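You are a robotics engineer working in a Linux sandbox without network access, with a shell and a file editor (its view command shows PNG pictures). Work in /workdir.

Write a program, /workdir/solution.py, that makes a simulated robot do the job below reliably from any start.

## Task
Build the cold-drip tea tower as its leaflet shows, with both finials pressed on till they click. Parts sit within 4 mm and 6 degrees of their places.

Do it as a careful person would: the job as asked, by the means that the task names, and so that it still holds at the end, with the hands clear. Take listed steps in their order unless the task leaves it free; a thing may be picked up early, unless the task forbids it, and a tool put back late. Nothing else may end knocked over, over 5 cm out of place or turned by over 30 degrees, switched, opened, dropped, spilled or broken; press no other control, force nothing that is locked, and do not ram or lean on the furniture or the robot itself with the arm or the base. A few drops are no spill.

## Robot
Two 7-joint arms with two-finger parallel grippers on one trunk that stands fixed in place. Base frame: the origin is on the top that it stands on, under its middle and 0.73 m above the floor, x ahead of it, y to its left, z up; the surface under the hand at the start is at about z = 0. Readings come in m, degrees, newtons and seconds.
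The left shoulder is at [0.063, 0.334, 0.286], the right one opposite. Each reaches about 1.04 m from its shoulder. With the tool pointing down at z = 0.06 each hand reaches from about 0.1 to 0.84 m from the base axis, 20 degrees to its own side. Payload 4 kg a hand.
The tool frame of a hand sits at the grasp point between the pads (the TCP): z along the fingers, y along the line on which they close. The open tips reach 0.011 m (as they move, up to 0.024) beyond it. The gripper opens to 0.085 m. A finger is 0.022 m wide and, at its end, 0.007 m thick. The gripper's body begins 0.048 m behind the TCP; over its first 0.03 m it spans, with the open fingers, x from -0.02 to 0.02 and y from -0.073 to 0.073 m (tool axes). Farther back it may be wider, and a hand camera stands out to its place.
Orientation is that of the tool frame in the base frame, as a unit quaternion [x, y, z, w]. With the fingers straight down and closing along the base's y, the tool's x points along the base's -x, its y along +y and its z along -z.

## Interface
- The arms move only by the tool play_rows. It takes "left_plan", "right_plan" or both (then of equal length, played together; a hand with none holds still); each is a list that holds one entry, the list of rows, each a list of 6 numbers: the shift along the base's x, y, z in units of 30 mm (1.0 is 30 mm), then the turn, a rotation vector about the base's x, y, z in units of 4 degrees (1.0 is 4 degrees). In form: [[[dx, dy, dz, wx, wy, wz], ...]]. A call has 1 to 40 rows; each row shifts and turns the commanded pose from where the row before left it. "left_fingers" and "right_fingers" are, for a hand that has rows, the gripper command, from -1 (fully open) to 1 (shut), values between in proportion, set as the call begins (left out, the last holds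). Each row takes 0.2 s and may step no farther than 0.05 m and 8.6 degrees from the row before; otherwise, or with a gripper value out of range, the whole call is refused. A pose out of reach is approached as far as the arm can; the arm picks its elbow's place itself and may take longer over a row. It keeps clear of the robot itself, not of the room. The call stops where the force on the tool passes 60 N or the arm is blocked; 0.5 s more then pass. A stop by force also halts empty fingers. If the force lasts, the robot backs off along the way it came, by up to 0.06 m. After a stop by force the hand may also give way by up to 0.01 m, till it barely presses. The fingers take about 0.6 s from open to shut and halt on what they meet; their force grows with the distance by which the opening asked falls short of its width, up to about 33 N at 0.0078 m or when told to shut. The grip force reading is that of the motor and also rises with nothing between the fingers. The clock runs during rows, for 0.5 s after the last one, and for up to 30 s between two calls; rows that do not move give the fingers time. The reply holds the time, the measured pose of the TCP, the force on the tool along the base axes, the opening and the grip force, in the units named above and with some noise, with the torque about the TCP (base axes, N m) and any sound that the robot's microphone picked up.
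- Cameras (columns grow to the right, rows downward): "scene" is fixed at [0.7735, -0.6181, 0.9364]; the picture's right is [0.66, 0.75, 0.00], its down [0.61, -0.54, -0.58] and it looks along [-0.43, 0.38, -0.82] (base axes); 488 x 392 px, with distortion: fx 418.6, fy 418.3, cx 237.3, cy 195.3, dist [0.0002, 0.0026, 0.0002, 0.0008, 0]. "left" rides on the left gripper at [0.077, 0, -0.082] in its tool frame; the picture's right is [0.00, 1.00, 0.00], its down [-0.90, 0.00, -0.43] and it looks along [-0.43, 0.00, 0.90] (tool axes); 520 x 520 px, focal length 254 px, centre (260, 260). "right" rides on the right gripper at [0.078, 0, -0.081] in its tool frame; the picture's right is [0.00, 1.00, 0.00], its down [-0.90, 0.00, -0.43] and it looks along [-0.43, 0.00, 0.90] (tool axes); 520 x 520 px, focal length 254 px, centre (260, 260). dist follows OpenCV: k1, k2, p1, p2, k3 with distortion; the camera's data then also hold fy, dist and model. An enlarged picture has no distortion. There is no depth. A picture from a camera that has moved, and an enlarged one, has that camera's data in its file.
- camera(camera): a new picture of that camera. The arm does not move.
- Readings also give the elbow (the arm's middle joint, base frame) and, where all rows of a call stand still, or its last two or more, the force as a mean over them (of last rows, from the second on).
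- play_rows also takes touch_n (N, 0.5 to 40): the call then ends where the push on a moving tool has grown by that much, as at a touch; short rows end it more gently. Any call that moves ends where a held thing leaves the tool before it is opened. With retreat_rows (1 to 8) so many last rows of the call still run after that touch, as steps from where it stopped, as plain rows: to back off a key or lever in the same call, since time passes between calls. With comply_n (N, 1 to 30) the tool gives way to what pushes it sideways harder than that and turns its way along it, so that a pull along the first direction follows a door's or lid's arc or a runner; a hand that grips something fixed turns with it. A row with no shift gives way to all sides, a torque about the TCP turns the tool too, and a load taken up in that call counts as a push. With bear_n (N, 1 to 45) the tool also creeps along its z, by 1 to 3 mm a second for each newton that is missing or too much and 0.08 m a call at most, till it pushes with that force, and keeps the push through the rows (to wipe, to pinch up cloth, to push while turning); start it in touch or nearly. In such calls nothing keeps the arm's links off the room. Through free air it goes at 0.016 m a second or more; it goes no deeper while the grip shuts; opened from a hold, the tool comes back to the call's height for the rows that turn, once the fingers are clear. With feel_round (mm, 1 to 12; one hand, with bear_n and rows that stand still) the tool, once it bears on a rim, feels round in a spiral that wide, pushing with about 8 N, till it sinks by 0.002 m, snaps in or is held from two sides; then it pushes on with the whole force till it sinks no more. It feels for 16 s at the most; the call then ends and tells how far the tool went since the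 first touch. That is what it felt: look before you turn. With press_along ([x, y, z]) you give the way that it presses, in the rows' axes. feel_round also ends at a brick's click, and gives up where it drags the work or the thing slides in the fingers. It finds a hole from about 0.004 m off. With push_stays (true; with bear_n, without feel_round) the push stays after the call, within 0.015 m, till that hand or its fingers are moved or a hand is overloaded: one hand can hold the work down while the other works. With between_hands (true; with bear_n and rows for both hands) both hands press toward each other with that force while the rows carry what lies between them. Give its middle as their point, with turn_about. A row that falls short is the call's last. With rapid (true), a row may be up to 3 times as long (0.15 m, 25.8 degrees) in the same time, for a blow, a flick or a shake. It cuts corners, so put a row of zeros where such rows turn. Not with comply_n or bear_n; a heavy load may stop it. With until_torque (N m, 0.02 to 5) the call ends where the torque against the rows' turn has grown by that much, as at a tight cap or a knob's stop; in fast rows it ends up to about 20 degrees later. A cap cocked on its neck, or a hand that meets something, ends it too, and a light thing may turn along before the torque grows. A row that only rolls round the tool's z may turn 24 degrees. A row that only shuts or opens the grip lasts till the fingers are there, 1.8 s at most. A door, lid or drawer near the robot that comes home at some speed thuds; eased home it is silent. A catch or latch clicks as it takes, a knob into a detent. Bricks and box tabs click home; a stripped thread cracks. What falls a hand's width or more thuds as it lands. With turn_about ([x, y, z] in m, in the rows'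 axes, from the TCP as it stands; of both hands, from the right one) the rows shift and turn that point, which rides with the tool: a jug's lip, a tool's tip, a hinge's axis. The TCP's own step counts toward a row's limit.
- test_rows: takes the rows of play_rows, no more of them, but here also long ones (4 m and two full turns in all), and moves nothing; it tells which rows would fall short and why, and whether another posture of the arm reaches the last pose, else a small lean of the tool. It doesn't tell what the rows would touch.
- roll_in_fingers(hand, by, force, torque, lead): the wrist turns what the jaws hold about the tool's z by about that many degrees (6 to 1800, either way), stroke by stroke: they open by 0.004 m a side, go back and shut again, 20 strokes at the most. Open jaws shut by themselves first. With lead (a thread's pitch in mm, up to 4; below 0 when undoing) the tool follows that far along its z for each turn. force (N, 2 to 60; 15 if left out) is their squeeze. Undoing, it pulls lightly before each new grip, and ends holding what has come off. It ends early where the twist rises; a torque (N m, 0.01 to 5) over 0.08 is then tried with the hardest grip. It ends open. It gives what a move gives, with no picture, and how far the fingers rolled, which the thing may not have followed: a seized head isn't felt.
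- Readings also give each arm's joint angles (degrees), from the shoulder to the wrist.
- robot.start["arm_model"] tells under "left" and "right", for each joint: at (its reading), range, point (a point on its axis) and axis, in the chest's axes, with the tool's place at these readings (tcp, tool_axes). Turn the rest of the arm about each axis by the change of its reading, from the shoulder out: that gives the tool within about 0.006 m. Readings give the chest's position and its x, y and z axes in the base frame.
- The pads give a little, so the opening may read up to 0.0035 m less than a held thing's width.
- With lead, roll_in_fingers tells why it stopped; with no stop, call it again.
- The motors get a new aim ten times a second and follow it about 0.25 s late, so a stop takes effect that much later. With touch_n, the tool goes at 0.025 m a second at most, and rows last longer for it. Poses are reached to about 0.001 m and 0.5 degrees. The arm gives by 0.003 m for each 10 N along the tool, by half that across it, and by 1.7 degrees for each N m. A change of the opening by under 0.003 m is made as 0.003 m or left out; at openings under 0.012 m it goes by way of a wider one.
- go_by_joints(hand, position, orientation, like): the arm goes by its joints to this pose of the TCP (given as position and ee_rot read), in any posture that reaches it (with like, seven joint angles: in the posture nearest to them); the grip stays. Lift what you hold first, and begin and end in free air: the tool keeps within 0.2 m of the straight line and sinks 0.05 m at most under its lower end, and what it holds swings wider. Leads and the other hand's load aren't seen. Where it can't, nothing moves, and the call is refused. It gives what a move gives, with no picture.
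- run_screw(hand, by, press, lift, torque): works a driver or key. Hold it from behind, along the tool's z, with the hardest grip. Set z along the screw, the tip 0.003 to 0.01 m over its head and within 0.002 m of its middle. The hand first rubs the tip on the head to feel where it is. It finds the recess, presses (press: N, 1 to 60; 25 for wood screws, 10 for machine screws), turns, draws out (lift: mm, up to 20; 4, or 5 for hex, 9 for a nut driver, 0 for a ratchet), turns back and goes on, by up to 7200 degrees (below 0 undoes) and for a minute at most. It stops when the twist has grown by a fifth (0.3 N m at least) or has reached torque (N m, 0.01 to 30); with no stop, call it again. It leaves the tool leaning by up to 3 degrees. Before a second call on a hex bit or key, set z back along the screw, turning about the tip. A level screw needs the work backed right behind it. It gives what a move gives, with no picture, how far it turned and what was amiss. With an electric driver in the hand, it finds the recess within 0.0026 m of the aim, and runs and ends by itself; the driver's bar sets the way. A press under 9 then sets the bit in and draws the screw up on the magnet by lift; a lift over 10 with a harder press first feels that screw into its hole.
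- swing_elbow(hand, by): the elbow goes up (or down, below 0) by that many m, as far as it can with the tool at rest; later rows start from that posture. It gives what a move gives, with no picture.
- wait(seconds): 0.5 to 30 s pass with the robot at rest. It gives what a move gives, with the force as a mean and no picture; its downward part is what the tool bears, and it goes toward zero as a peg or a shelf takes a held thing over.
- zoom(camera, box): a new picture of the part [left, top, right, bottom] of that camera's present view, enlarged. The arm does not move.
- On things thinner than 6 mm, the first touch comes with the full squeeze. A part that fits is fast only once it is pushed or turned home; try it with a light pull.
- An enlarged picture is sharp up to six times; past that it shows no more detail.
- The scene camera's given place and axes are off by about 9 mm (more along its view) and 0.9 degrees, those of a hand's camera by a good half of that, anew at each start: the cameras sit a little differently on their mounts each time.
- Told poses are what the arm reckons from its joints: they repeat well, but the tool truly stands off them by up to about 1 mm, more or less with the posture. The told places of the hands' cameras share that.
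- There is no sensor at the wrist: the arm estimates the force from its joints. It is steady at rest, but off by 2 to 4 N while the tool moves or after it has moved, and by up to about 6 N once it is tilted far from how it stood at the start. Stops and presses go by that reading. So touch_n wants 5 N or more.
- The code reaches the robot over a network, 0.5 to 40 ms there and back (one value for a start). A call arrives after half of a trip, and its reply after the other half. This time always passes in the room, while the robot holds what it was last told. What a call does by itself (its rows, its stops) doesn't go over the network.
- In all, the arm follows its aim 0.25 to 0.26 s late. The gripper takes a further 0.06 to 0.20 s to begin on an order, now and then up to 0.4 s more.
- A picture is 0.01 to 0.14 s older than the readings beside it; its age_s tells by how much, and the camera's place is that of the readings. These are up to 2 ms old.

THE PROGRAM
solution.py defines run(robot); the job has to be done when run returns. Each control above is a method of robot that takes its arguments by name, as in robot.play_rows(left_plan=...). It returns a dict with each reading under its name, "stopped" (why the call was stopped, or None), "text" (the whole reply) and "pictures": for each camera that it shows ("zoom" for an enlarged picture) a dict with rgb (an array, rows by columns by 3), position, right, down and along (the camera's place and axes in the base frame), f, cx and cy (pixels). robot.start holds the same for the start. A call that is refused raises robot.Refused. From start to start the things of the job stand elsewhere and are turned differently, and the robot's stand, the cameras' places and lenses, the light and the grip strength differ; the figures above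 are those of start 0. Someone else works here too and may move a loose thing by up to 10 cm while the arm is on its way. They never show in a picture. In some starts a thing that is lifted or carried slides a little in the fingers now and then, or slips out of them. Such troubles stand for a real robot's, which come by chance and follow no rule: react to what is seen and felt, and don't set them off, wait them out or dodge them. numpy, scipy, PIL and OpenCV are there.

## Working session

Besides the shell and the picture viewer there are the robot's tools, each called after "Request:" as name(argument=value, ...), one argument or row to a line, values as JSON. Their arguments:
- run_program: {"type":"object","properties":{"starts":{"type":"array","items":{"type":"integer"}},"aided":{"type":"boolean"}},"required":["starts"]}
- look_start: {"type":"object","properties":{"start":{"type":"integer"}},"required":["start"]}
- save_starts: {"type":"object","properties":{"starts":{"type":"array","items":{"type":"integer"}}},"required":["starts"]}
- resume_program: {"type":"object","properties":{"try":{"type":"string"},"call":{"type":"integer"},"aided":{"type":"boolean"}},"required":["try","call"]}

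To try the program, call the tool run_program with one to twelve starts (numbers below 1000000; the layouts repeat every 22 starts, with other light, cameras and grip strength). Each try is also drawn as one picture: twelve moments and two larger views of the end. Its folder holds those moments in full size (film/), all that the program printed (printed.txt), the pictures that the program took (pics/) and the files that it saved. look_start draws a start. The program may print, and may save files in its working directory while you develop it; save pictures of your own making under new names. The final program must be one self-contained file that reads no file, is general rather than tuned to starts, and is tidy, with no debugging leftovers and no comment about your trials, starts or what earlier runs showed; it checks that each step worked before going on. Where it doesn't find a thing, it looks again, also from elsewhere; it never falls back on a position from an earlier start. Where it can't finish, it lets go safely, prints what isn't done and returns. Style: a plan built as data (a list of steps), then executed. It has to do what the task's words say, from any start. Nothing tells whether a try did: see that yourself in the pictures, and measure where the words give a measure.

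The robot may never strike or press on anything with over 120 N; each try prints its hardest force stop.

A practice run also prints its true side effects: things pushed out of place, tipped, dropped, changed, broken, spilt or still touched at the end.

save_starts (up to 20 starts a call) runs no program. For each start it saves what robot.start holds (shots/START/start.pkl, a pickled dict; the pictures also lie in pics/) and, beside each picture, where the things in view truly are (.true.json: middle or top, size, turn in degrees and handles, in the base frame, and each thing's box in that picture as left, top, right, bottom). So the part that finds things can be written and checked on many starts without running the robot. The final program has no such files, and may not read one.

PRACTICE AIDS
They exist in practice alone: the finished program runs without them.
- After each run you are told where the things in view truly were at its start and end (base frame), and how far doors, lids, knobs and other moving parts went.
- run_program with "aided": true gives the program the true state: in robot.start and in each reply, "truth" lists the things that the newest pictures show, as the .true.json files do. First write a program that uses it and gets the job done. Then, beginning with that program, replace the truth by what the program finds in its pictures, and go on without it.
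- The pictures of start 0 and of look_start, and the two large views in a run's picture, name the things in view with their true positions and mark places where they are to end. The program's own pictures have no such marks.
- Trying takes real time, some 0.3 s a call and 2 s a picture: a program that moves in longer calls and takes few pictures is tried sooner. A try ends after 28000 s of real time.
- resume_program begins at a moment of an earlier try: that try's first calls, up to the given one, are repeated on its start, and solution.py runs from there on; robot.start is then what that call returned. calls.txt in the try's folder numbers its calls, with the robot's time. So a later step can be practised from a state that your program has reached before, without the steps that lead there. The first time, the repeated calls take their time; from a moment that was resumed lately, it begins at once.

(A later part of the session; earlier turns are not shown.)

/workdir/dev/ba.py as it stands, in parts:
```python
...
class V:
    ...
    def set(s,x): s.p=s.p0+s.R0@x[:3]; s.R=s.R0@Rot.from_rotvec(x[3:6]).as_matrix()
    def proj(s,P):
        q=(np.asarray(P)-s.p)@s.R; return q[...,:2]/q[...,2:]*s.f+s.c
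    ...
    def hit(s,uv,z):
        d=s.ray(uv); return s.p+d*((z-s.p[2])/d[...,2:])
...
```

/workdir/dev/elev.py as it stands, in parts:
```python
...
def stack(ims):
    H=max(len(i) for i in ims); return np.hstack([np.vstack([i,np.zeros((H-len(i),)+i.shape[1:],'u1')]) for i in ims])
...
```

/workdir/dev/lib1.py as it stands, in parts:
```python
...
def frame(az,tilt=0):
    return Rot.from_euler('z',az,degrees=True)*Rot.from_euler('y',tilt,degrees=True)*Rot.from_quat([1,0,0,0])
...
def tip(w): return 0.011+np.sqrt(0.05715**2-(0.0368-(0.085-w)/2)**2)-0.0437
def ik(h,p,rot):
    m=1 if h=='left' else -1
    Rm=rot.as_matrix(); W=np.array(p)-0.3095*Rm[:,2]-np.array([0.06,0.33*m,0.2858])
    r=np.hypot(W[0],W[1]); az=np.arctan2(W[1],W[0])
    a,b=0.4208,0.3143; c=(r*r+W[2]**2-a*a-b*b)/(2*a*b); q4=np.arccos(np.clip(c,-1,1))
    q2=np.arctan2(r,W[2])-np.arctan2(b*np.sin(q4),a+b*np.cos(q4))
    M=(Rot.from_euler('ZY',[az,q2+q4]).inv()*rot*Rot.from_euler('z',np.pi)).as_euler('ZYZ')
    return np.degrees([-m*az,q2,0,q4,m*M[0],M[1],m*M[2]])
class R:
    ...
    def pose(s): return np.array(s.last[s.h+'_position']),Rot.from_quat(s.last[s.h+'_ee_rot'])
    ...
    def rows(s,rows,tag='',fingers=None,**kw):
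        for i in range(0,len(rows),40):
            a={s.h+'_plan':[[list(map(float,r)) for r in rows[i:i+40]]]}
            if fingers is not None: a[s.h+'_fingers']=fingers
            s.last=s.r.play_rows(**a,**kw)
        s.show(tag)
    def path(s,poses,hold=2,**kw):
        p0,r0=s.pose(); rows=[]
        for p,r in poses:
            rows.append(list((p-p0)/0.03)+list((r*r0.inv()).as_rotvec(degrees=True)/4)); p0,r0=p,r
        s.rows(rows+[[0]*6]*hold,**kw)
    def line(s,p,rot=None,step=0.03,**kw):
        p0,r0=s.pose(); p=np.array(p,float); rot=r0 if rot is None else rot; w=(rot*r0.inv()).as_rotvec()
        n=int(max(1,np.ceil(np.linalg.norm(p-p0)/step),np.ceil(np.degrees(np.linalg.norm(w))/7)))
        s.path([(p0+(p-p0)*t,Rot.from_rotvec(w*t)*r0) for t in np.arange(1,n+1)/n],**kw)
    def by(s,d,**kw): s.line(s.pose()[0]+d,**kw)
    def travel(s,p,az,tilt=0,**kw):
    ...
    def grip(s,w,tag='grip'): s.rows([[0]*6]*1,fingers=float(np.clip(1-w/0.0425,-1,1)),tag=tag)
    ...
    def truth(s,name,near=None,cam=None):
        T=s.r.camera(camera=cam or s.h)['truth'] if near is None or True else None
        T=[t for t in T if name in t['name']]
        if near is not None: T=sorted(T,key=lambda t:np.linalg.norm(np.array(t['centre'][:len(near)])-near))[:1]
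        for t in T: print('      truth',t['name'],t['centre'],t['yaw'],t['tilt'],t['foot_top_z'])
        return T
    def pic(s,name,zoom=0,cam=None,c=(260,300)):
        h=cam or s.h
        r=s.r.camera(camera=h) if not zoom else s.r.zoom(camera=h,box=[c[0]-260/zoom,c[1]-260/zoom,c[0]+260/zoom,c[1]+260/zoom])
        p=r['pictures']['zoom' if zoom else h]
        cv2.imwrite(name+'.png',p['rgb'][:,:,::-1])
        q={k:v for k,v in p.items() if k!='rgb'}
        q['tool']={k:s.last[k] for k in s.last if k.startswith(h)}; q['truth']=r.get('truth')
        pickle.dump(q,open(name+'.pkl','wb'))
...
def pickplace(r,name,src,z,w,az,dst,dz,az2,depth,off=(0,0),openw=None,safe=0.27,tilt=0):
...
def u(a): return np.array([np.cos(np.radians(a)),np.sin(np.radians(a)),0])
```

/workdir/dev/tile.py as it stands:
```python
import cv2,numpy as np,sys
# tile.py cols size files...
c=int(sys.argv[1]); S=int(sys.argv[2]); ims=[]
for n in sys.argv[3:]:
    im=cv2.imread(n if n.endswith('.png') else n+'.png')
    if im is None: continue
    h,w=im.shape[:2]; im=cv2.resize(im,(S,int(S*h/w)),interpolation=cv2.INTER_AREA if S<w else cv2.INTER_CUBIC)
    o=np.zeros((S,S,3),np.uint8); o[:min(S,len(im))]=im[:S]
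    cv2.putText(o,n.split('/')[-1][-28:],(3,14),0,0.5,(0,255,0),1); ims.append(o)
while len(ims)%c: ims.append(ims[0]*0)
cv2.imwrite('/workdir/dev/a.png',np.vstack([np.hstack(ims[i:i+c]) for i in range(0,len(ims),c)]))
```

View /workdir/dev/a.png

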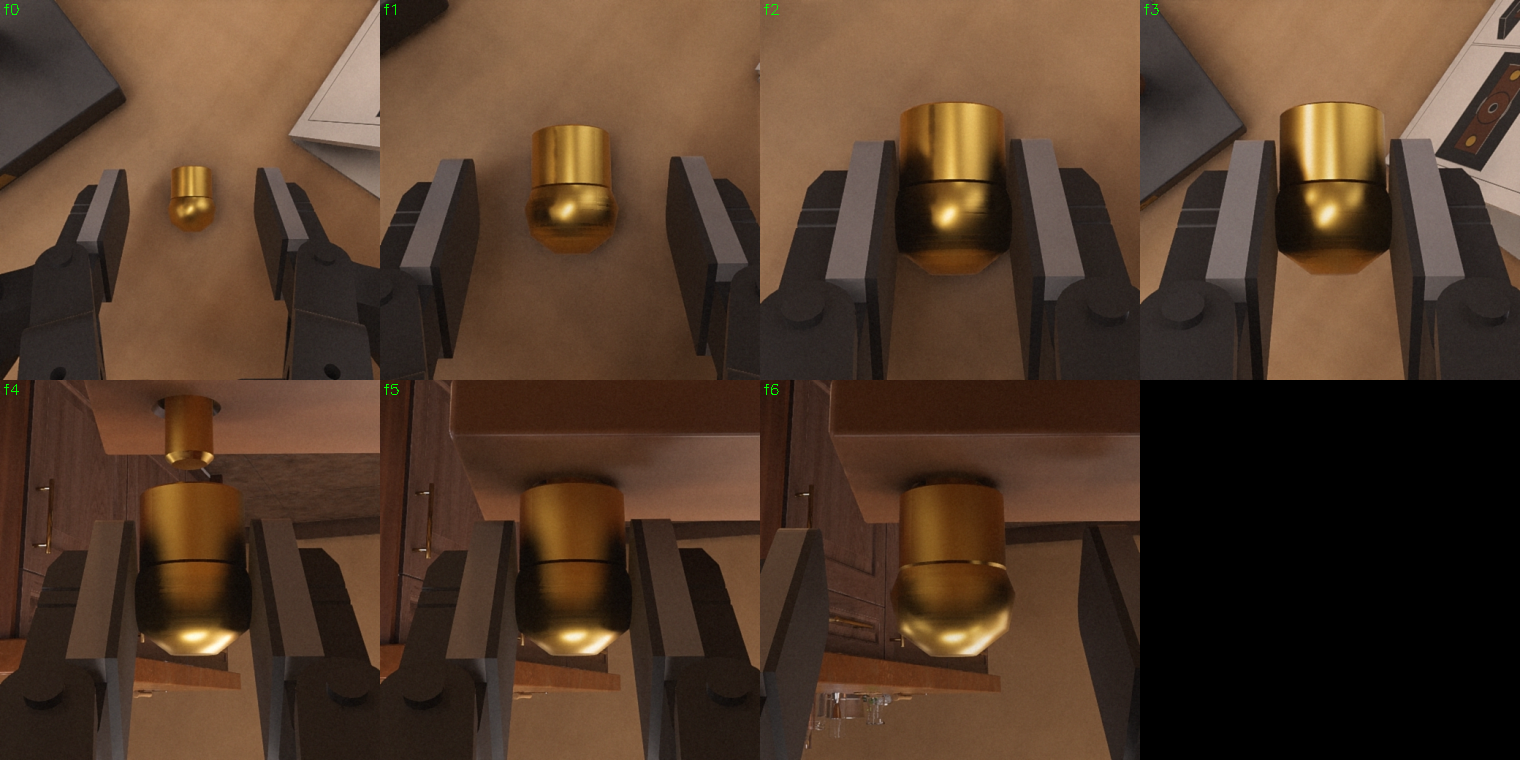

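Request:
resume_program(
  try="runs/008_start1",
  call=188,
  aided=true,
)

```text
start 1: the program ran to its end; ended at 273 s after 40 calls; force stops 0; side effects: none; picture: runs/009_start1/film.png
truly, at the start (base frame, m): tower base middle [0.327, 0.123, 0.02], turned -17.0 degrees; drip flask middle [0.255, -0.118, 0.04], turned 109.0 degrees; walnut column middle [0.662, 0.302, 0.067], turned -165.0 degrees; brass column middle [0.68, 0.235, 0.059], turned -165.0 degrees; tower shelf middle [0.612, 0.108, 0.021], turned -174.0 degrees; walnut column middle [0.59, 0.283, 0.067], turned -165.0 degrees; brass column middle [0.608, 0.215, 0.059], turned -165.0 degrees; tower shelf middle [0.621, 0.018, 0.021], turned -174.0 degrees; short brew glass middle [0.327, 0.309, 0.032], turned 163.0 degrees; leaf basket middle [0.14, -0.086, 0.024], turned 147.0 degrees; tall water glass middle [0.104, 0.157, 0.044], turned -171.0 degrees; tank lid middle [0.187, 0.352, 0.009], turned 147.0 degrees; drip needle middle [0.536, 0.232, 0.071], turned -165.0 degrees; tower finial middle [0.379, -0.02, 0.011], turned 35.0 degrees; tower finial middle [0.177, 0.126, 0.011], turned -52.0 degrees; leaflet middle [0.64, -0.142, 0.133], turned 179.0 degrees
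truly, at the end (base frame, m): tower base middle [0.327, 0.124, 0.02], turned -18.0 degrees; drip flask middle [0.327, 0.123, 0.056], turned 151.0 degrees; walnut column middle [0.27, 0.143, 0.083], turned 171.0 degrees; brass column middle [0.27, 0.143, 0.18], turned 163.0 degrees; tower shelf middle [0.327, 0.124, 0.122], turned 162.0 degrees; walnut column middle [0.384, 0.106, 0.083], turned 162.0 degrees; brass column middle [0.384, 0.106, 0.18], turned 163.0 degrees; tower shelf middle [0.327, 0.124, 0.217], turned 162.0 degrees; short brew glass middle [0.327, 0.123, 0.145], turned 147.0 degrees; leaf basket middle [0.327, 0.123, 0.163], turned -150.0 degrees; tall water glass middle [0.104, 0.157, 0.044], turned -171.0 degrees; tank lid middle [0.187, 0.352, 0.009], turned 147.0 degrees; drip needle middle [0.536, 0.232, 0.071], turned -165.0 degrees; tower finial middle [0.384, 0.106, 0.236], turned -105.0 degrees; tower finial middle [0.177, 0.126, 0.011], turned -52.0 degrees; shelf rest middle [0.616, 0.063, 0.008], turned -174.0 degrees
, 105.7, 275.0] F [-0.7, 0.0, 11.3] op 0.0 14.2
      truth tower finial [0.385, 0.106, 0.237] -105.0 0 [0.223, 0.251]
 254.8 step [384.6, 105.5, 275.0] F [0.0, 0.1, 13.6] op 0.0 14.4
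      truth tower finial [0.384, 0.106, 0.237] -105.0 0 [0.223, 0.251]
 256.1 step [384.6, 105.2, 274.9] F [0.1, -0.1, 15.5] op 0.0 14.1
      truth tower finial [0.384, 0.105, 0.237] -105.0 0 [0.223, 0.251]
 257.4 step [384.7, 105.7, 274.0] F [-0.7, -0.7, 15.5] op 0.0 14.0 heard: snap
      truth tower finial [0.384, 0.106, 0.236] -105.0 0 [0.222, 0.25]
 258.7 step [384.6, 105.3, 274.0] F [-0.3, 0.4, 17.1] op 0.0 14.0
      truth tower finial [0.384, 0.105, 0.236] -105.0 0 [0.222, 0.25]
 260.8 bear10 [384.4, 105.9, 274.1] F [0.4, -0.5, 9.5] op 0.0 14.2
      truth tower finial [0.384, 0.106, 0.236] -105.0 0 [0.222, 0.25]
 262.9 bear15 [385.0, 105.7, 274.0] F [-0.8, -0.5, 14.5] op 0.0 13.8
      truth tower finial [0.385, 0.106, 0.236] -105.0 0 [0.222, 0.25]
 265.0 bear20 [384.8, 104.9, 274.1] F [-1.1, 0.2, 18.5] op 0.0 14.6
      truth tower finial [0.385, 0.105, 0.236] -105.0 0 [0.222, 0.25]
 267.1 bear25 [385.4, 104.8, 273.9] F [-2.0, 0.1, 24.8] op 0.0 14.2
      truth tower finial [0.385, 0.105, 0.236] -105.0 0 [0.222, 0.25]
 269.3 bear30 [386.2, 104.1, 273.9] F [-3.3, 0.2, 29.3] op 0.0 14.1
      truth tower finial [0.386, 0.104, 0.236] -105.0 1 [0.222, 0.25]
 271.4 bear35 [386.9, 103.8, 274.0] F [-2.7, 0.9, 34.2] op 0.0 14.2
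      truth tower finial [0.387, 0.104, 0.236] -105.0 1 [0.222, 0.25]
time: 271.4
left_position: [0.3869, 0.1038, 0.274]
left_ee_rot: [-0.595, 0.804, -0.01, 0.003]
left_wrist_force: [-2.7, 0.9, 34.2]
left_mean force: [-2.74, 0.81, 34.05]
left_moment: [0.08, -0.12, 0.05]
left_opening: 0.0
left_gripper_force: 14.2
left_joint angles: [15.1, 15.2, -24.8, 96.8, 6.8, 68.2, 65.5]
left_elbow: [0.1648, 0.3079, 0.693]
right_position: [0.3799, -0.2693, 0.4201]
right_ee_rot: [0.996, 0.088, -0.002, -0.001]
right_wrist_force: [2.0, 0.0, 1.3]
right_mean force: [1.99, 0.03, 1.36]
right_moment: [-0.01, 0.58, -0.12]
right_opening: 0.0852
right_gripper_force: 0.1
right_joint angles: [16.8, 1.6, 6.7, 84.2, -0.3, 94.4, -0.1]
right_elbow: [0.0739, -0.3312, 0.706]
left joints allow a turn about the tool's z of: [170.0, -260.0]
chest position: [-0.0001, 0.0, 0.286]
chest axes: [[1.0, 0.0, 0.0005], [0.0, 1.0, 0.0001], [-0.0005, -0.0001, 1.0]]
 272.7  [384.0, 106.1, 285.3] F [-1.0, -0.4, -0.1] op 0.0 18.2
      truth tower finial [0.384, 0.106, 0.236] -105.0 0 [0.222, 0.25]
```

```bash
cd /workdir; tail -1 runs/009_start1/calls.txt; cat dev/lib1.py > solution.py; cat >> solution.py <<'E'
def run(robot):
    r=R(robot); r.rows([[0]*6]); r.by([0,0,0.08]); r.travel([0.35,0.60,0.40],40,0,fingers=-1)
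    r.h='right'; r.travel([0.25,-0.1,0.35],40)
    C=np.array([0.327,0.124])
    pickplace(r,'water',(0.104,0.157),0.078,0.058,10,C,0.208,-18,0.014,safe=0.34)
    r.travel([0.2,0.2,0.40],70)
    print('lid'); src=[0.187,0.352]; t=-20; g=np.array([0,0,tip(0.058)-0.004]); 
    P=np.array([*src,0.0125])-frame(60,t).apply(g)
    r.travel(P+[0,0,0.25],60,t,fingers=-1); r.line(P,tag='down'); r.grip(0); r.pic('lid_g',2); r.truth('lid')
    r.by([0,0,0.25]); r.travel([0.2,0.2,0.36],60,t)
    Q=np.array([*C,0.0125+0.290])-frame(60,t).apply(g)
    r.travel(Q+[0,0,0.04],60,t); r.line(Q+[0,0,0.012],frame(60,t)); r.pic('lid_h',2); r.truth('lid')
    r.line(Q-[0,0,0.005],step=0.003,touch_n=8,hold=0,tag='ins'); r.truth('lid'); r.grip(0.085); r.by([0,0,0.05]); r.truth('lid'); r.truth('water'); r.pic('lid_e',2)
    r.travel([0.38,-0.27,0.42],10)
    r.h='left'; r.travel([0.536,0.232,0.3],0,fingers=0)
    r.line([0.536,0.232,0.132],tag='down'); r.grip(0); r.pic('n_g',2); r.truth('needle'); r.by([0,0,0.2]); r.travel([0.45,0.2,0.46],0); r.travel([*C,0.46],0); r.truth('needle')
    r.line([*C,0.308+0.112+0.005],frame(0,0)); r.pic('n_h',2); r.truth('needle')
    r.by([0,0,-0.1],step=0.004,touch_n=6,hold=0,tag='ins'); r.truth('needle'); r.pic('n_i',2); r.grip(0.04); r.by([0,0,0.05]); r.truth('needle'); r.pic('n_e',2)
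    r.travel([0.45,0.35,0.33],60,35); r.pic('side'); r.pic('side2',2,c=(260,200))
    r.travel([0.55,0.2,0.33],90,0); r.travel([0.6,0.15,0.2],90,25); r.pic('leaf'); r.pic('leaf1',3,c=(260,230))
E
```

```text
228 272.7 s camera
```

Request:
resume_program(
  try="runs/009_start1",
  call=228,
  aided=true,
)

```text
start 1: the program ran to its end; ended at 350 s after 66 calls; force stops 0; side effects: none; picture: runs/010_start1/film.png
truly, at the start (base frame, m): tower base middle [0.327, 0.123, 0.02], turned -17.0 degrees; drip flask middle [0.255, -0.118, 0.04], turned 109.0 degrees; walnut column middle [0.662, 0.302, 0.067], turned -165.0 degrees; brass column middle [0.68, 0.235, 0.059], turned -165.0 degrees; tower shelf middle [0.612, 0.108, 0.021], turned -174.0 degrees; walnut column middle [0.59, 0.283, 0.067], turned -165.0 degrees; brass column middle [0.608, 0.215, 0.059], turned -165.0 degrees; tower shelf middle [0.621, 0.018, 0.021], turned -174.0 degrees; short brew glass middle [0.327, 0.309, 0.032], turned 163.0 degrees; leaf basket middle [0.14, -0.086, 0.024], turned 147.0 degrees; tall water glass middle [0.104, 0.157, 0.044], turned -171.0 degrees; tank lid middle [0.187, 0.352, 0.009], turned 147.0 degrees; drip needle middle [0.536, 0.232, 0.071], turned -165.0 degrees; tower finial middle [0.379, -0.02, 0.011], turned 35.0 degrees; tower finial middle [0.177, 0.126, 0.011], turned -52.0 degrees; leaflet middle [0.64, -0.142, 0.133], turned 179.0 degrees
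truly, at the end (base frame, m): tower base middle [0.327, 0.124, 0.02], turned -18.0 degrees; drip flask middle [0.327, 0.123, 0.056], turned 151.0 degrees; walnut column middle [0.27, 0.143, 0.083], turned 170.0 degrees; tower shelf middle [0.327, 0.124, 0.122], turned 162.0 degrees; walnut column middle [0.384, 0.106, 0.083], turned 161.0 degrees; brass column middle [0.384, 0.106, 0.18], turned 162.0 degrees; tower shelf middle [0.326, 0.124, 0.217], turned 162.0 degrees; tall water glass middle [0.326, 0.123, 0.252], turned 152.0 degrees; tank lid middle [0.187, 0.352, 0.009], turned 147.0 degrees; drip needle middle [0.335, 0.117, 0.276], turned -168.0 degrees; tower finial middle [0.384, 0.106, 0.236], turned -106.0 degrees; tower finial middle [0.177, 0.126, 0.011], turned -52.0 degrees; column rack middle [0.606, 0.251, 0.033], turned -165.0 degrees; shelf rest middle [0.616, 0.063, 0.008], turned -174.0 degrees; leaflet middle [0.64, -0.142, 0.133], turned 179.0 degrees
0.3 up [326.9, 124.2, 342.1] F [0.9, 0.4, 1.0] op 83.2 0.0
      truth tall water glass [0.326, 0.124, 0.252] 161.0 0 [0.208, 0.296]
 303.6  [199.9, 199.9, 399.3] F [1.9, -0.1, 0.9] op 83.2 0.0
lid
 305.6  [184.7, 347.4, 277.1] F [1.4, 0.4, 1.1] op 83.2 0.0
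 306.4 down [185.1, 347.3, 246.8] F [1.6, 1.1, 0.4] op 83.2 0.0 right hand out of reach, approached as far as the arm can: r
 307.8 grip [185.1, 347.3, 246.4] F [1.6, 0.9, 0.6] op 0.0 18.0
      truth tank lid [0.187, 0.352, 0.009] 147.0 0 [0.0, 0.018]
 308.9  [184.4, 347.2, 315.3] F [1.4, 0.4, 0.8] op 0.0 18.2 right hand out of reach, approached as far as the arm can: r
 310.6  [200.4, 199.6, 359.9] F [1.2, 1.0, 1.0] op 0.0 17.8
 312.3  [324.2, 119.6, 357.8] F [0.8, 1.4, 1.3] op 0.0 17.8
 313.4  [324.3, 119.3, 328.7] F [0.9, -1.5, 2.3] op 0.0 18.0
      truth tank lid [0.187, 0.352, 0.009] 147.0 0 [0.0, 0.018]
 315.1 ins [324.1, 120.1, 312.0] F [1.3, -0.8, 1.5] op 0.0 17.8
      truth tank lid [0.187, 0.352, 0.009] 147.0 0 [0.0, 0.018]
 316.6 grip [324.2, 119.7, 312.5] F [0.7, 0.8, -0.7] op 84.8 0.1
 317.9  [324.3, 119.2, 362.4] F [0.5, -0.2, 1.3] op 84.8 0.1
      truth tank lid [0.187, 0.352, 0.009] 147.0 0 [0.0, 0.018]
      truth tall water glass [0.326, 0.123, 0.252] 152.0 0 [0.208, 0.296]
 321.5  [379.8, -270.0, 419.0] F [1.7, 1.4, 1.8] op 84.8 0.1
 325.0  [535.6, 232.0, 300.4] F [0.8, -0.1, 0.6] op 42.4 0.1
 327.1 down [536.3, 231.7, 131.5] F [-0.2, 0.4, 1.3] op 42.4 0.0
 328.2 grip [536.4, 231.6, 131.6] F [0.0, 0.2, 1.5] op 18.0 23.8
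      truth drip needle [0.536, 0.232, 0.071] -165.0 0 [0.02, 0.122]
 330.5  [536.5, 231.6, 331.8] F [-1.6, 0.6, -0.4] op 18.0 23.5
 332.2  [450.0, 200.5, 460.1] F [0.7, -1.7, 0.4] op 18.0 24.1
 333.9  [327.0, 124.3, 460.5] F [0.2, -0.5, 0.8] op 18.0 23.2
      truth drip needle [0.326, 0.125, 0.4] -166.0 0 [0.349, 0.451]
 335.3  [326.8, 123.1, 425.2] F [-0.4, 0.3, 0.1] op 18.0 23.7
      truth drip needle [0.326, 0.124, 0.364] -166.0 0 [0.313, 0.415]
 340.6 ins [327.4, 123.0, 337.9] F [0.0, -1.2, 1.8] op 18.0 23.4 TOUCH
      truth drip needle [0.326, 0.123, 0.277] -166.0 1 [0.226, 0.328]
 341.8 grip [327.4, 123.1, 337.8] F [-0.1, -1.1, 1.3] op 39.6 0.2
 343.1  [326.4, 123.5, 387.8] F [0.7, 0.3, -0.3] op 39.6 0.0
      truth drip needle [0.335, 0.117, 0.276] -168.0 14 [0.223, 0.328]
 346.0  [450.2, 350.1, 329.7] F [0.6, -1.4, 0.4] op 39.6 0.1
 348.4  [550.4, 199.9, 329.5] F [-0.6, -1.0, 0.2] op 39.6 0.2
 350.1  [600.1, 150.8, 200.3] F [-0.1, 0.2, 1.4] op 39.6 0.0
```

```bash
cd /workdir; head -14 runs/010_start1/printed.txt; grep -n "" runs/010_start1/calls.txt | sed -n 245,256p; python3 dev/tile.py 4 450 runs/010_start1/{water_g,water_h,lid_g,n_g,n_h,side,leaf,leaf1}; cat dev/lib1.py > solution.py; cat >> solution.py <<'E'
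def run(robot):
    r=R(robot,'right'); r.rows([[0]*6]);
    def test(p,az,t):
        p0,r0=r.pose(); d=np.array(p)-p0; w=(frame(az,t)*r0.inv()).as_rotvec(degrees=True)
        print(np.round(p,3),az,t,ik(r.h,p,frame(az,t)).round(0),robot.test_rows(**{r.h+'_plan':[[list(d/0.03)+list(w/4)]]})['text'][:230])
    r.travel([0.25,0.2,0.36],60,-20)
    for x in [0.187,0.21,0.24,0.27]:
        for az in [60,-30]:
            r.travel([x,0.352,0.35],az,-20 if az==60 else 0)
            test([x,0.352,0.03],az,-20 if az==60 else 0)
E
```

```text
 273.4  [384.2, 106.2, 285.1] F [-1.1, -0.3, -0.2] op 0.0 18.0
 274.9  [383.8, 106.0, 365.2] F [-0.4, -1.1, 0.0] op 0.0 17.2
 279.8  [350.6, 600.0, 399.4] F [0.2, -1.8, 1.3] op 84.8 0.0
 281.9  [250.1, -100.5, 349.5] F [1.2, 0.2, 1.1] op 85.2 0.1
== water
 284.6 over [103.5, 157.3, 339.3] F [1.6, 0.1, 0.5] op 85.2 0.1
 287.4 down [105.1, 157.0, 78.6] F [1.0, 1.1, 2.2] op 85.2 0.0
 289.1 grip [105.1, 157.1, 78.9] F [0.4, 1.2, 2.1] op 58.0 23.4
      truth tall water glass [0.104, 0.157, 0.044] -171.0 0 [0.0, 0.088]
 291.9 lift [104.2, 156.7, 340.0] F [1.4, -0.1, -1.1] op 58.0 23.0
 294.0 carry [327.3, 124.4, 339.3] F [0.9, 1.6, -0.2] op 58.0 23.9
 295.3 hover [327.0, 124.0, 306.7] F [1.3, 0.3, 0.9] op 58.0 23.5
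      truth tall water glass [0.326, 0.124, 0.272] 161.0 0 [0.228, 0.316]
 297.4 insert(want 286.0) [326.8, 124.3, 286.9] F [1.2, 0.6, 7.8] op 58.0 23.4
245:245 299.0 s play_rows
246:246 300.3 s play_rows
247:247 300.3 s camera
248:248 300.3 s zoom
249:249 303.6 s play_rows
250:250 305.6 s play_rows
251:251 306.4 s play_rows
252:252 307.8 s play_rows
253:253 307.8 s zoom
254:254 307.8 s camera
255:255 308.9 s play_rows
256:256 310.6 s play_rows
```

View /workdir/dev/a.png

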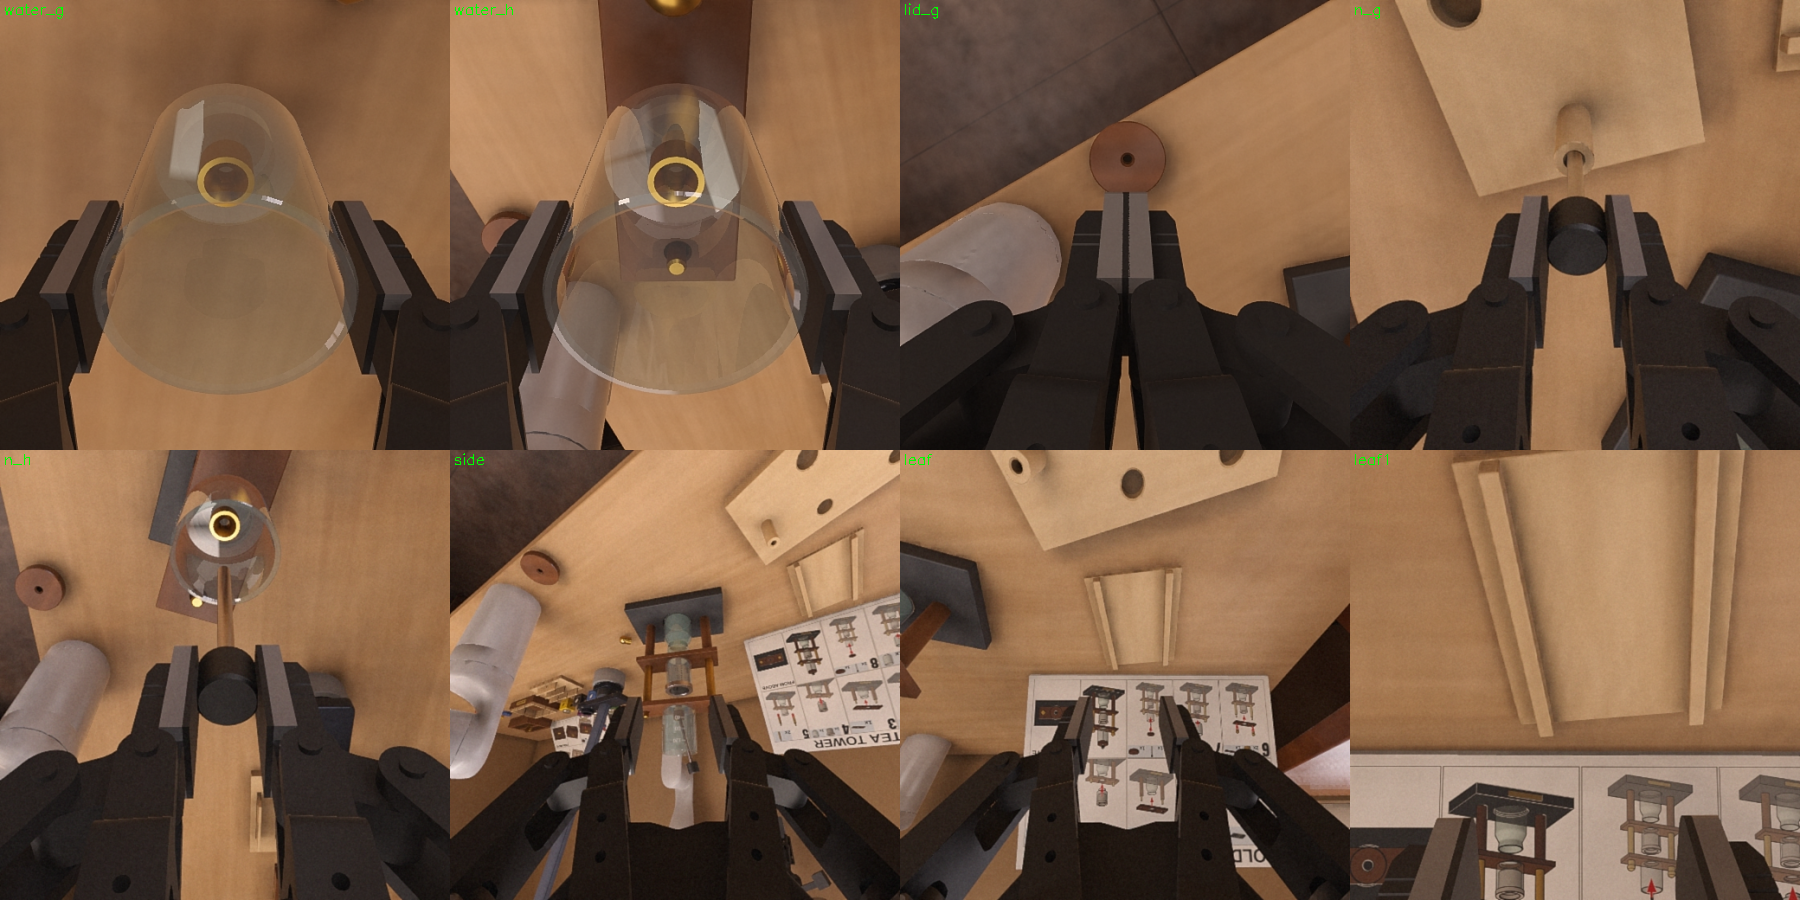

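Request:
resume_program(
  try="runs/010_start1",
  call=249,
  aided=true,
)

```text
start 1: the program ran to its end; ended at 316 s after 18 calls; force stops 0; side effects: none; picture: runs/011_start1/film.png
truly, at the start (base frame, m): tower base middle [0.327, 0.123, 0.02], turned -17.0 degrees; drip flask middle [0.255, -0.118, 0.04], turned 109.0 degrees; walnut column middle [0.662, 0.302, 0.067], turned -165.0 degrees; brass column middle [0.68, 0.235, 0.059], turned -165.0 degrees; tower shelf middle [0.612, 0.108, 0.021], turned -174.0 degrees; walnut column middle [0.59, 0.283, 0.067], turned -165.0 degrees; brass column middle [0.608, 0.215, 0.059], turned -165.0 degrees; tower shelf middle [0.621, 0.018, 0.021], turned -174.0 degrees; short brew glass middle [0.327, 0.309, 0.032], turned 163.0 degrees; leaf basket middle [0.14, -0.086, 0.024], turned 147.0 degrees; tall water glass middle [0.104, 0.157, 0.044], turned -171.0 degrees; tank lid middle [0.187, 0.352, 0.009], turned 147.0 degrees; drip needle middle [0.536, 0.232, 0.071], turned -165.0 degrees; tower finial middle [0.379, -0.02, 0.011], turned 35.0 degrees; tower finial middle [0.177, 0.126, 0.011], turned -52.0 degrees; leaflet middle [0.64, -0.142, 0.133], turned 179.0 degrees
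truly, at the end (base frame, m): tower base middle [0.327, 0.124, 0.02], turned -18.0 degrees; drip flask middle [0.327, 0.123, 0.056], turned 151.0 degrees; walnut column middle [0.27, 0.143, 0.083], turned 171.0 degrees; brass column middle [0.27, 0.143, 0.18], turned 163.0 degrees; tower shelf middle [0.327, 0.124, 0.122], turned 162.0 degrees; walnut column middle [0.384, 0.106, 0.083], turned 162.0 degrees; brass column middle [0.384, 0.106, 0.18], turned 163.0 degrees; tower shelf middle [0.327, 0.124, 0.217], turned 162.0 degrees; short brew glass middle [0.327, 0.123, 0.145], turned 147.0 degrees; leaf basket middle [0.327, 0.123, 0.163], turned -150.0 degrees; tall water glass middle [0.326, 0.124, 0.252], turned 161.0 degrees; tank lid middle [0.187, 0.352, 0.009], turned 147.0 degrees; drip needle middle [0.536, 0.232, 0.071], turned -165.0 degrees; tower finial middle [0.384, 0.106, 0.236], turned -105.0 degrees; tower finial middle [0.177, 0.126, 0.011], turned -52.0 degrees
 304.4  [200.1, 199.9, 399.3] F [1.8, 0.0, 0.7] op 83.2 0.1
 306.1  [250.5, 200.0, 360.5] F [0.5, -0.2, 0.5] op 83.2 0.1
 307.7  [197.3, 332.3, 351.0] F [1.2, 1.3, 1.5] op 83.2 0.0 right hand out of reach, approached as far as the arm can: r
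[0.187 0.352 0.03 ] 60 -20 [ 83.  56.   0.  73.  14.  33. -33.] right hand would fall short: row 1 (row 1: the arm would meet the other arm; short by 0.207 m and 0.0 degrees; no clear posture reaches the last pose from here; it does with the tool turned by [7.0, 12.0, 5.0] degrees about the ba
 308.4  [197.0, 332.7, 350.8] F [1.4, 0.3, 0.8] op 83.2 0.0 right hand out of reach, approached as far as the arm can: r
[0.187 0.352 0.03 ] -30 0 [  79.   69.    0.   38.   -0.   73. -109.] right hand would fall short: row 1 (row 1: the arm would meet the other arm; short by 0.241 m and 67.0 degrees; another posture of the arm reaches the last pose)
 309.5  [210.0, 351.1, 350.1] F [0.7, -0.4, 1.1] op 83.2 0.1
[0.21  0.352 0.03 ] 60 -20 [ 81.  57.   0.  72.  13.  33. -30.] every row is in reach
 310.6  [209.6, 351.8, 350.0] F [1.0, 1.2, 0.5] op 83.2 0.1 right hand out of reach, approached as far as the arm can: r
[0.21  0.352 0.03 ] -30 0 [  78.   70.    0.   36.   -0.   74. -108.] right hand would fall short: row 1 (row 1: the arm would meet the other arm; short by 0.275 m and 67.0 degrees; another posture of the arm reaches the last pose)
 311.9  [240.7, 351.8, 350.7] F [0.6, -0.3, 0.9] op 83.2 0.1
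[0.24  0.352 0.03 ] 60 -20 [ 78.  57.   0.  70.  11.  34. -26.] every row is in reach
 313.2  [240.9, 351.8, 350.1] F [1.4, 0.3, 1.6] op 83.2 0.1 right hand out of reach, approached as far as the arm can: r
[0.24  0.352 0.03 ] -30 0 [  75.   72.    0.   32.   -0.   76. -105.] every row is in reach
 314.5  [269.3, 351.7, 349.5] F [0.4, 1.2, 0.9] op 83.2 0.1
[0.27  0.352 0.03 ] 60 -20 [ 75.  58.   0.  68.   9.  35. -22.] every row is in reach
 315.7  [268.8, 352.1, 349.1] F [0.7, 1.0, 0.1] op 83.2 0.1 right hand out of reach, approached as far as the arm can: r
[0.27  0.352 0.03 ] -30 0 [  73.   74.    0.   27.   -0.   79. -103.] every row is in reach
```

```bash
cd /workdir; cat > dev/m2.py <<'E'
import sys; sys.path.insert(0,'/workdir/dev')
from elev import *
import json
D='runs/006_start1/'; x=np.load(D+'cal.npy')
def L(n,D=D):
    v=V(D+n); v.set(x); return v
def plane(v,o,ex,ey,w,h,px,step=0.05):
    a=np.arange(w[0],w[1],px); b=np.arange(h[1],h[0],-px)
    P=np.array(o)+a[None,:,None]*np.array(ex)+b[:,None,None]*np.array(ey)
    uv=v.proj(P).astype('f'); im=cv2.remap(v.im,uv[...,0],uv[...,1],cv2.INTER_CUBIC); o=im.copy()
    for t in np.arange(-1,1,step):
        X=int(round((t-w[0])/px)); Y=int(round((h[1]-t)/px)); col=(0,0,255) if abs(t)<1e-6 else (255,255,0)
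        cv2.line(o,(X,0),(X,len(b)),col,1); cv2.line(o,(0,Y),(len(a),Y),col,1)
    return cv2.addWeighted(im,0.7,o,0.3,0)
a=plane(L('mast1'),(0,0,0),(1,0,0),(0,0,1),(-0.25,0.15),(-0.05,0.5),0.001)
b=plane(L('mast0'),(0,0,0),(0,1,0),(0,0,1),(-0.45,0.45),(-0.05,0.5),0.001)
cv2.imwrite('dev/a.png',stack([a,b]))
# leaflet corners from the scene zoom
v=V.__new__(V); j=json.load(open('runs/004_start1/pics/005_zoom.json')); v.R=np.stack([j['right'],j['down'],j['along']],1); v.p=np.array(j['position']); v.f=j['f']; v.c=np.array([j['cx'],j['cy']])
v=L('leaf','runs/010_start1/')
for uv in [(148,260),(425,262)]: print(v.hit(np.array(uv,float),0.0))
import pickle
for s in range(22):
    d=pickle.load(open(f'shots/{s}/start.pkl','rb')); p=d['pictures']['scene']
E
python3 dev/m2.py; cat > dev/ortho2.py <<'E'
import pickle, numpy as np, cv2, json
ims=[]
for s in [1,20,15,18]:
    d=pickle.load(open(f'shots/{s}/start.pkl','rb'))
    p=d['pictures']['scene']
    px=0.003
    xs=np.arange(1.1,-0.4,-px); ys=np.arange(0.55,-0.9,-px)
    X,Y=np.meshgrid(xs,ys,indexing='ij')
    P=np.stack([X,Y,0*X],-1)-p['position']
    z=P@p['along'];u=P@p['right']/z*p['f']+p['cx'];v=P@p['down']/z*p['f']+p['cy']
    im=cv2.remap(p['rgb'][:,:,::-1].copy(),u.astype('f'),v.astype('f'),cv2.INTER_LINEAR); im=np.clip(im*1.3,0,255).astype('u1')
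    f=lambda x,y:(int((0.55-y)/px),int((1.1-x)/px))
    o=im.copy()
    for t in np.arange(-1,1.2,0.1):
        c=(0,0,255) if abs(t)<1e-6 else (255,255,0); cv2.line(o,f(t,1),f(t,-1),c,1); cv2.line(o,f(2,t),f(-1,t),c,1)
    ims.append(cv2.addWeighted(im,0.75,o,0.25,0))
a=cv2.imread('dev/a.png'); b=np.hstack(ims); a=np.pad(a,((0,0),(0,b.shape[1]-a.shape[1]),(0,0)))
cv2.imwrite('dev/a.png',np.vstack([a,b]))
E
python3 dev/ortho2.py
```

```text
[ 0.42953631 -0.0473786   0.        ]
[ 0.86040706 -0.05990425  0.        ]
```

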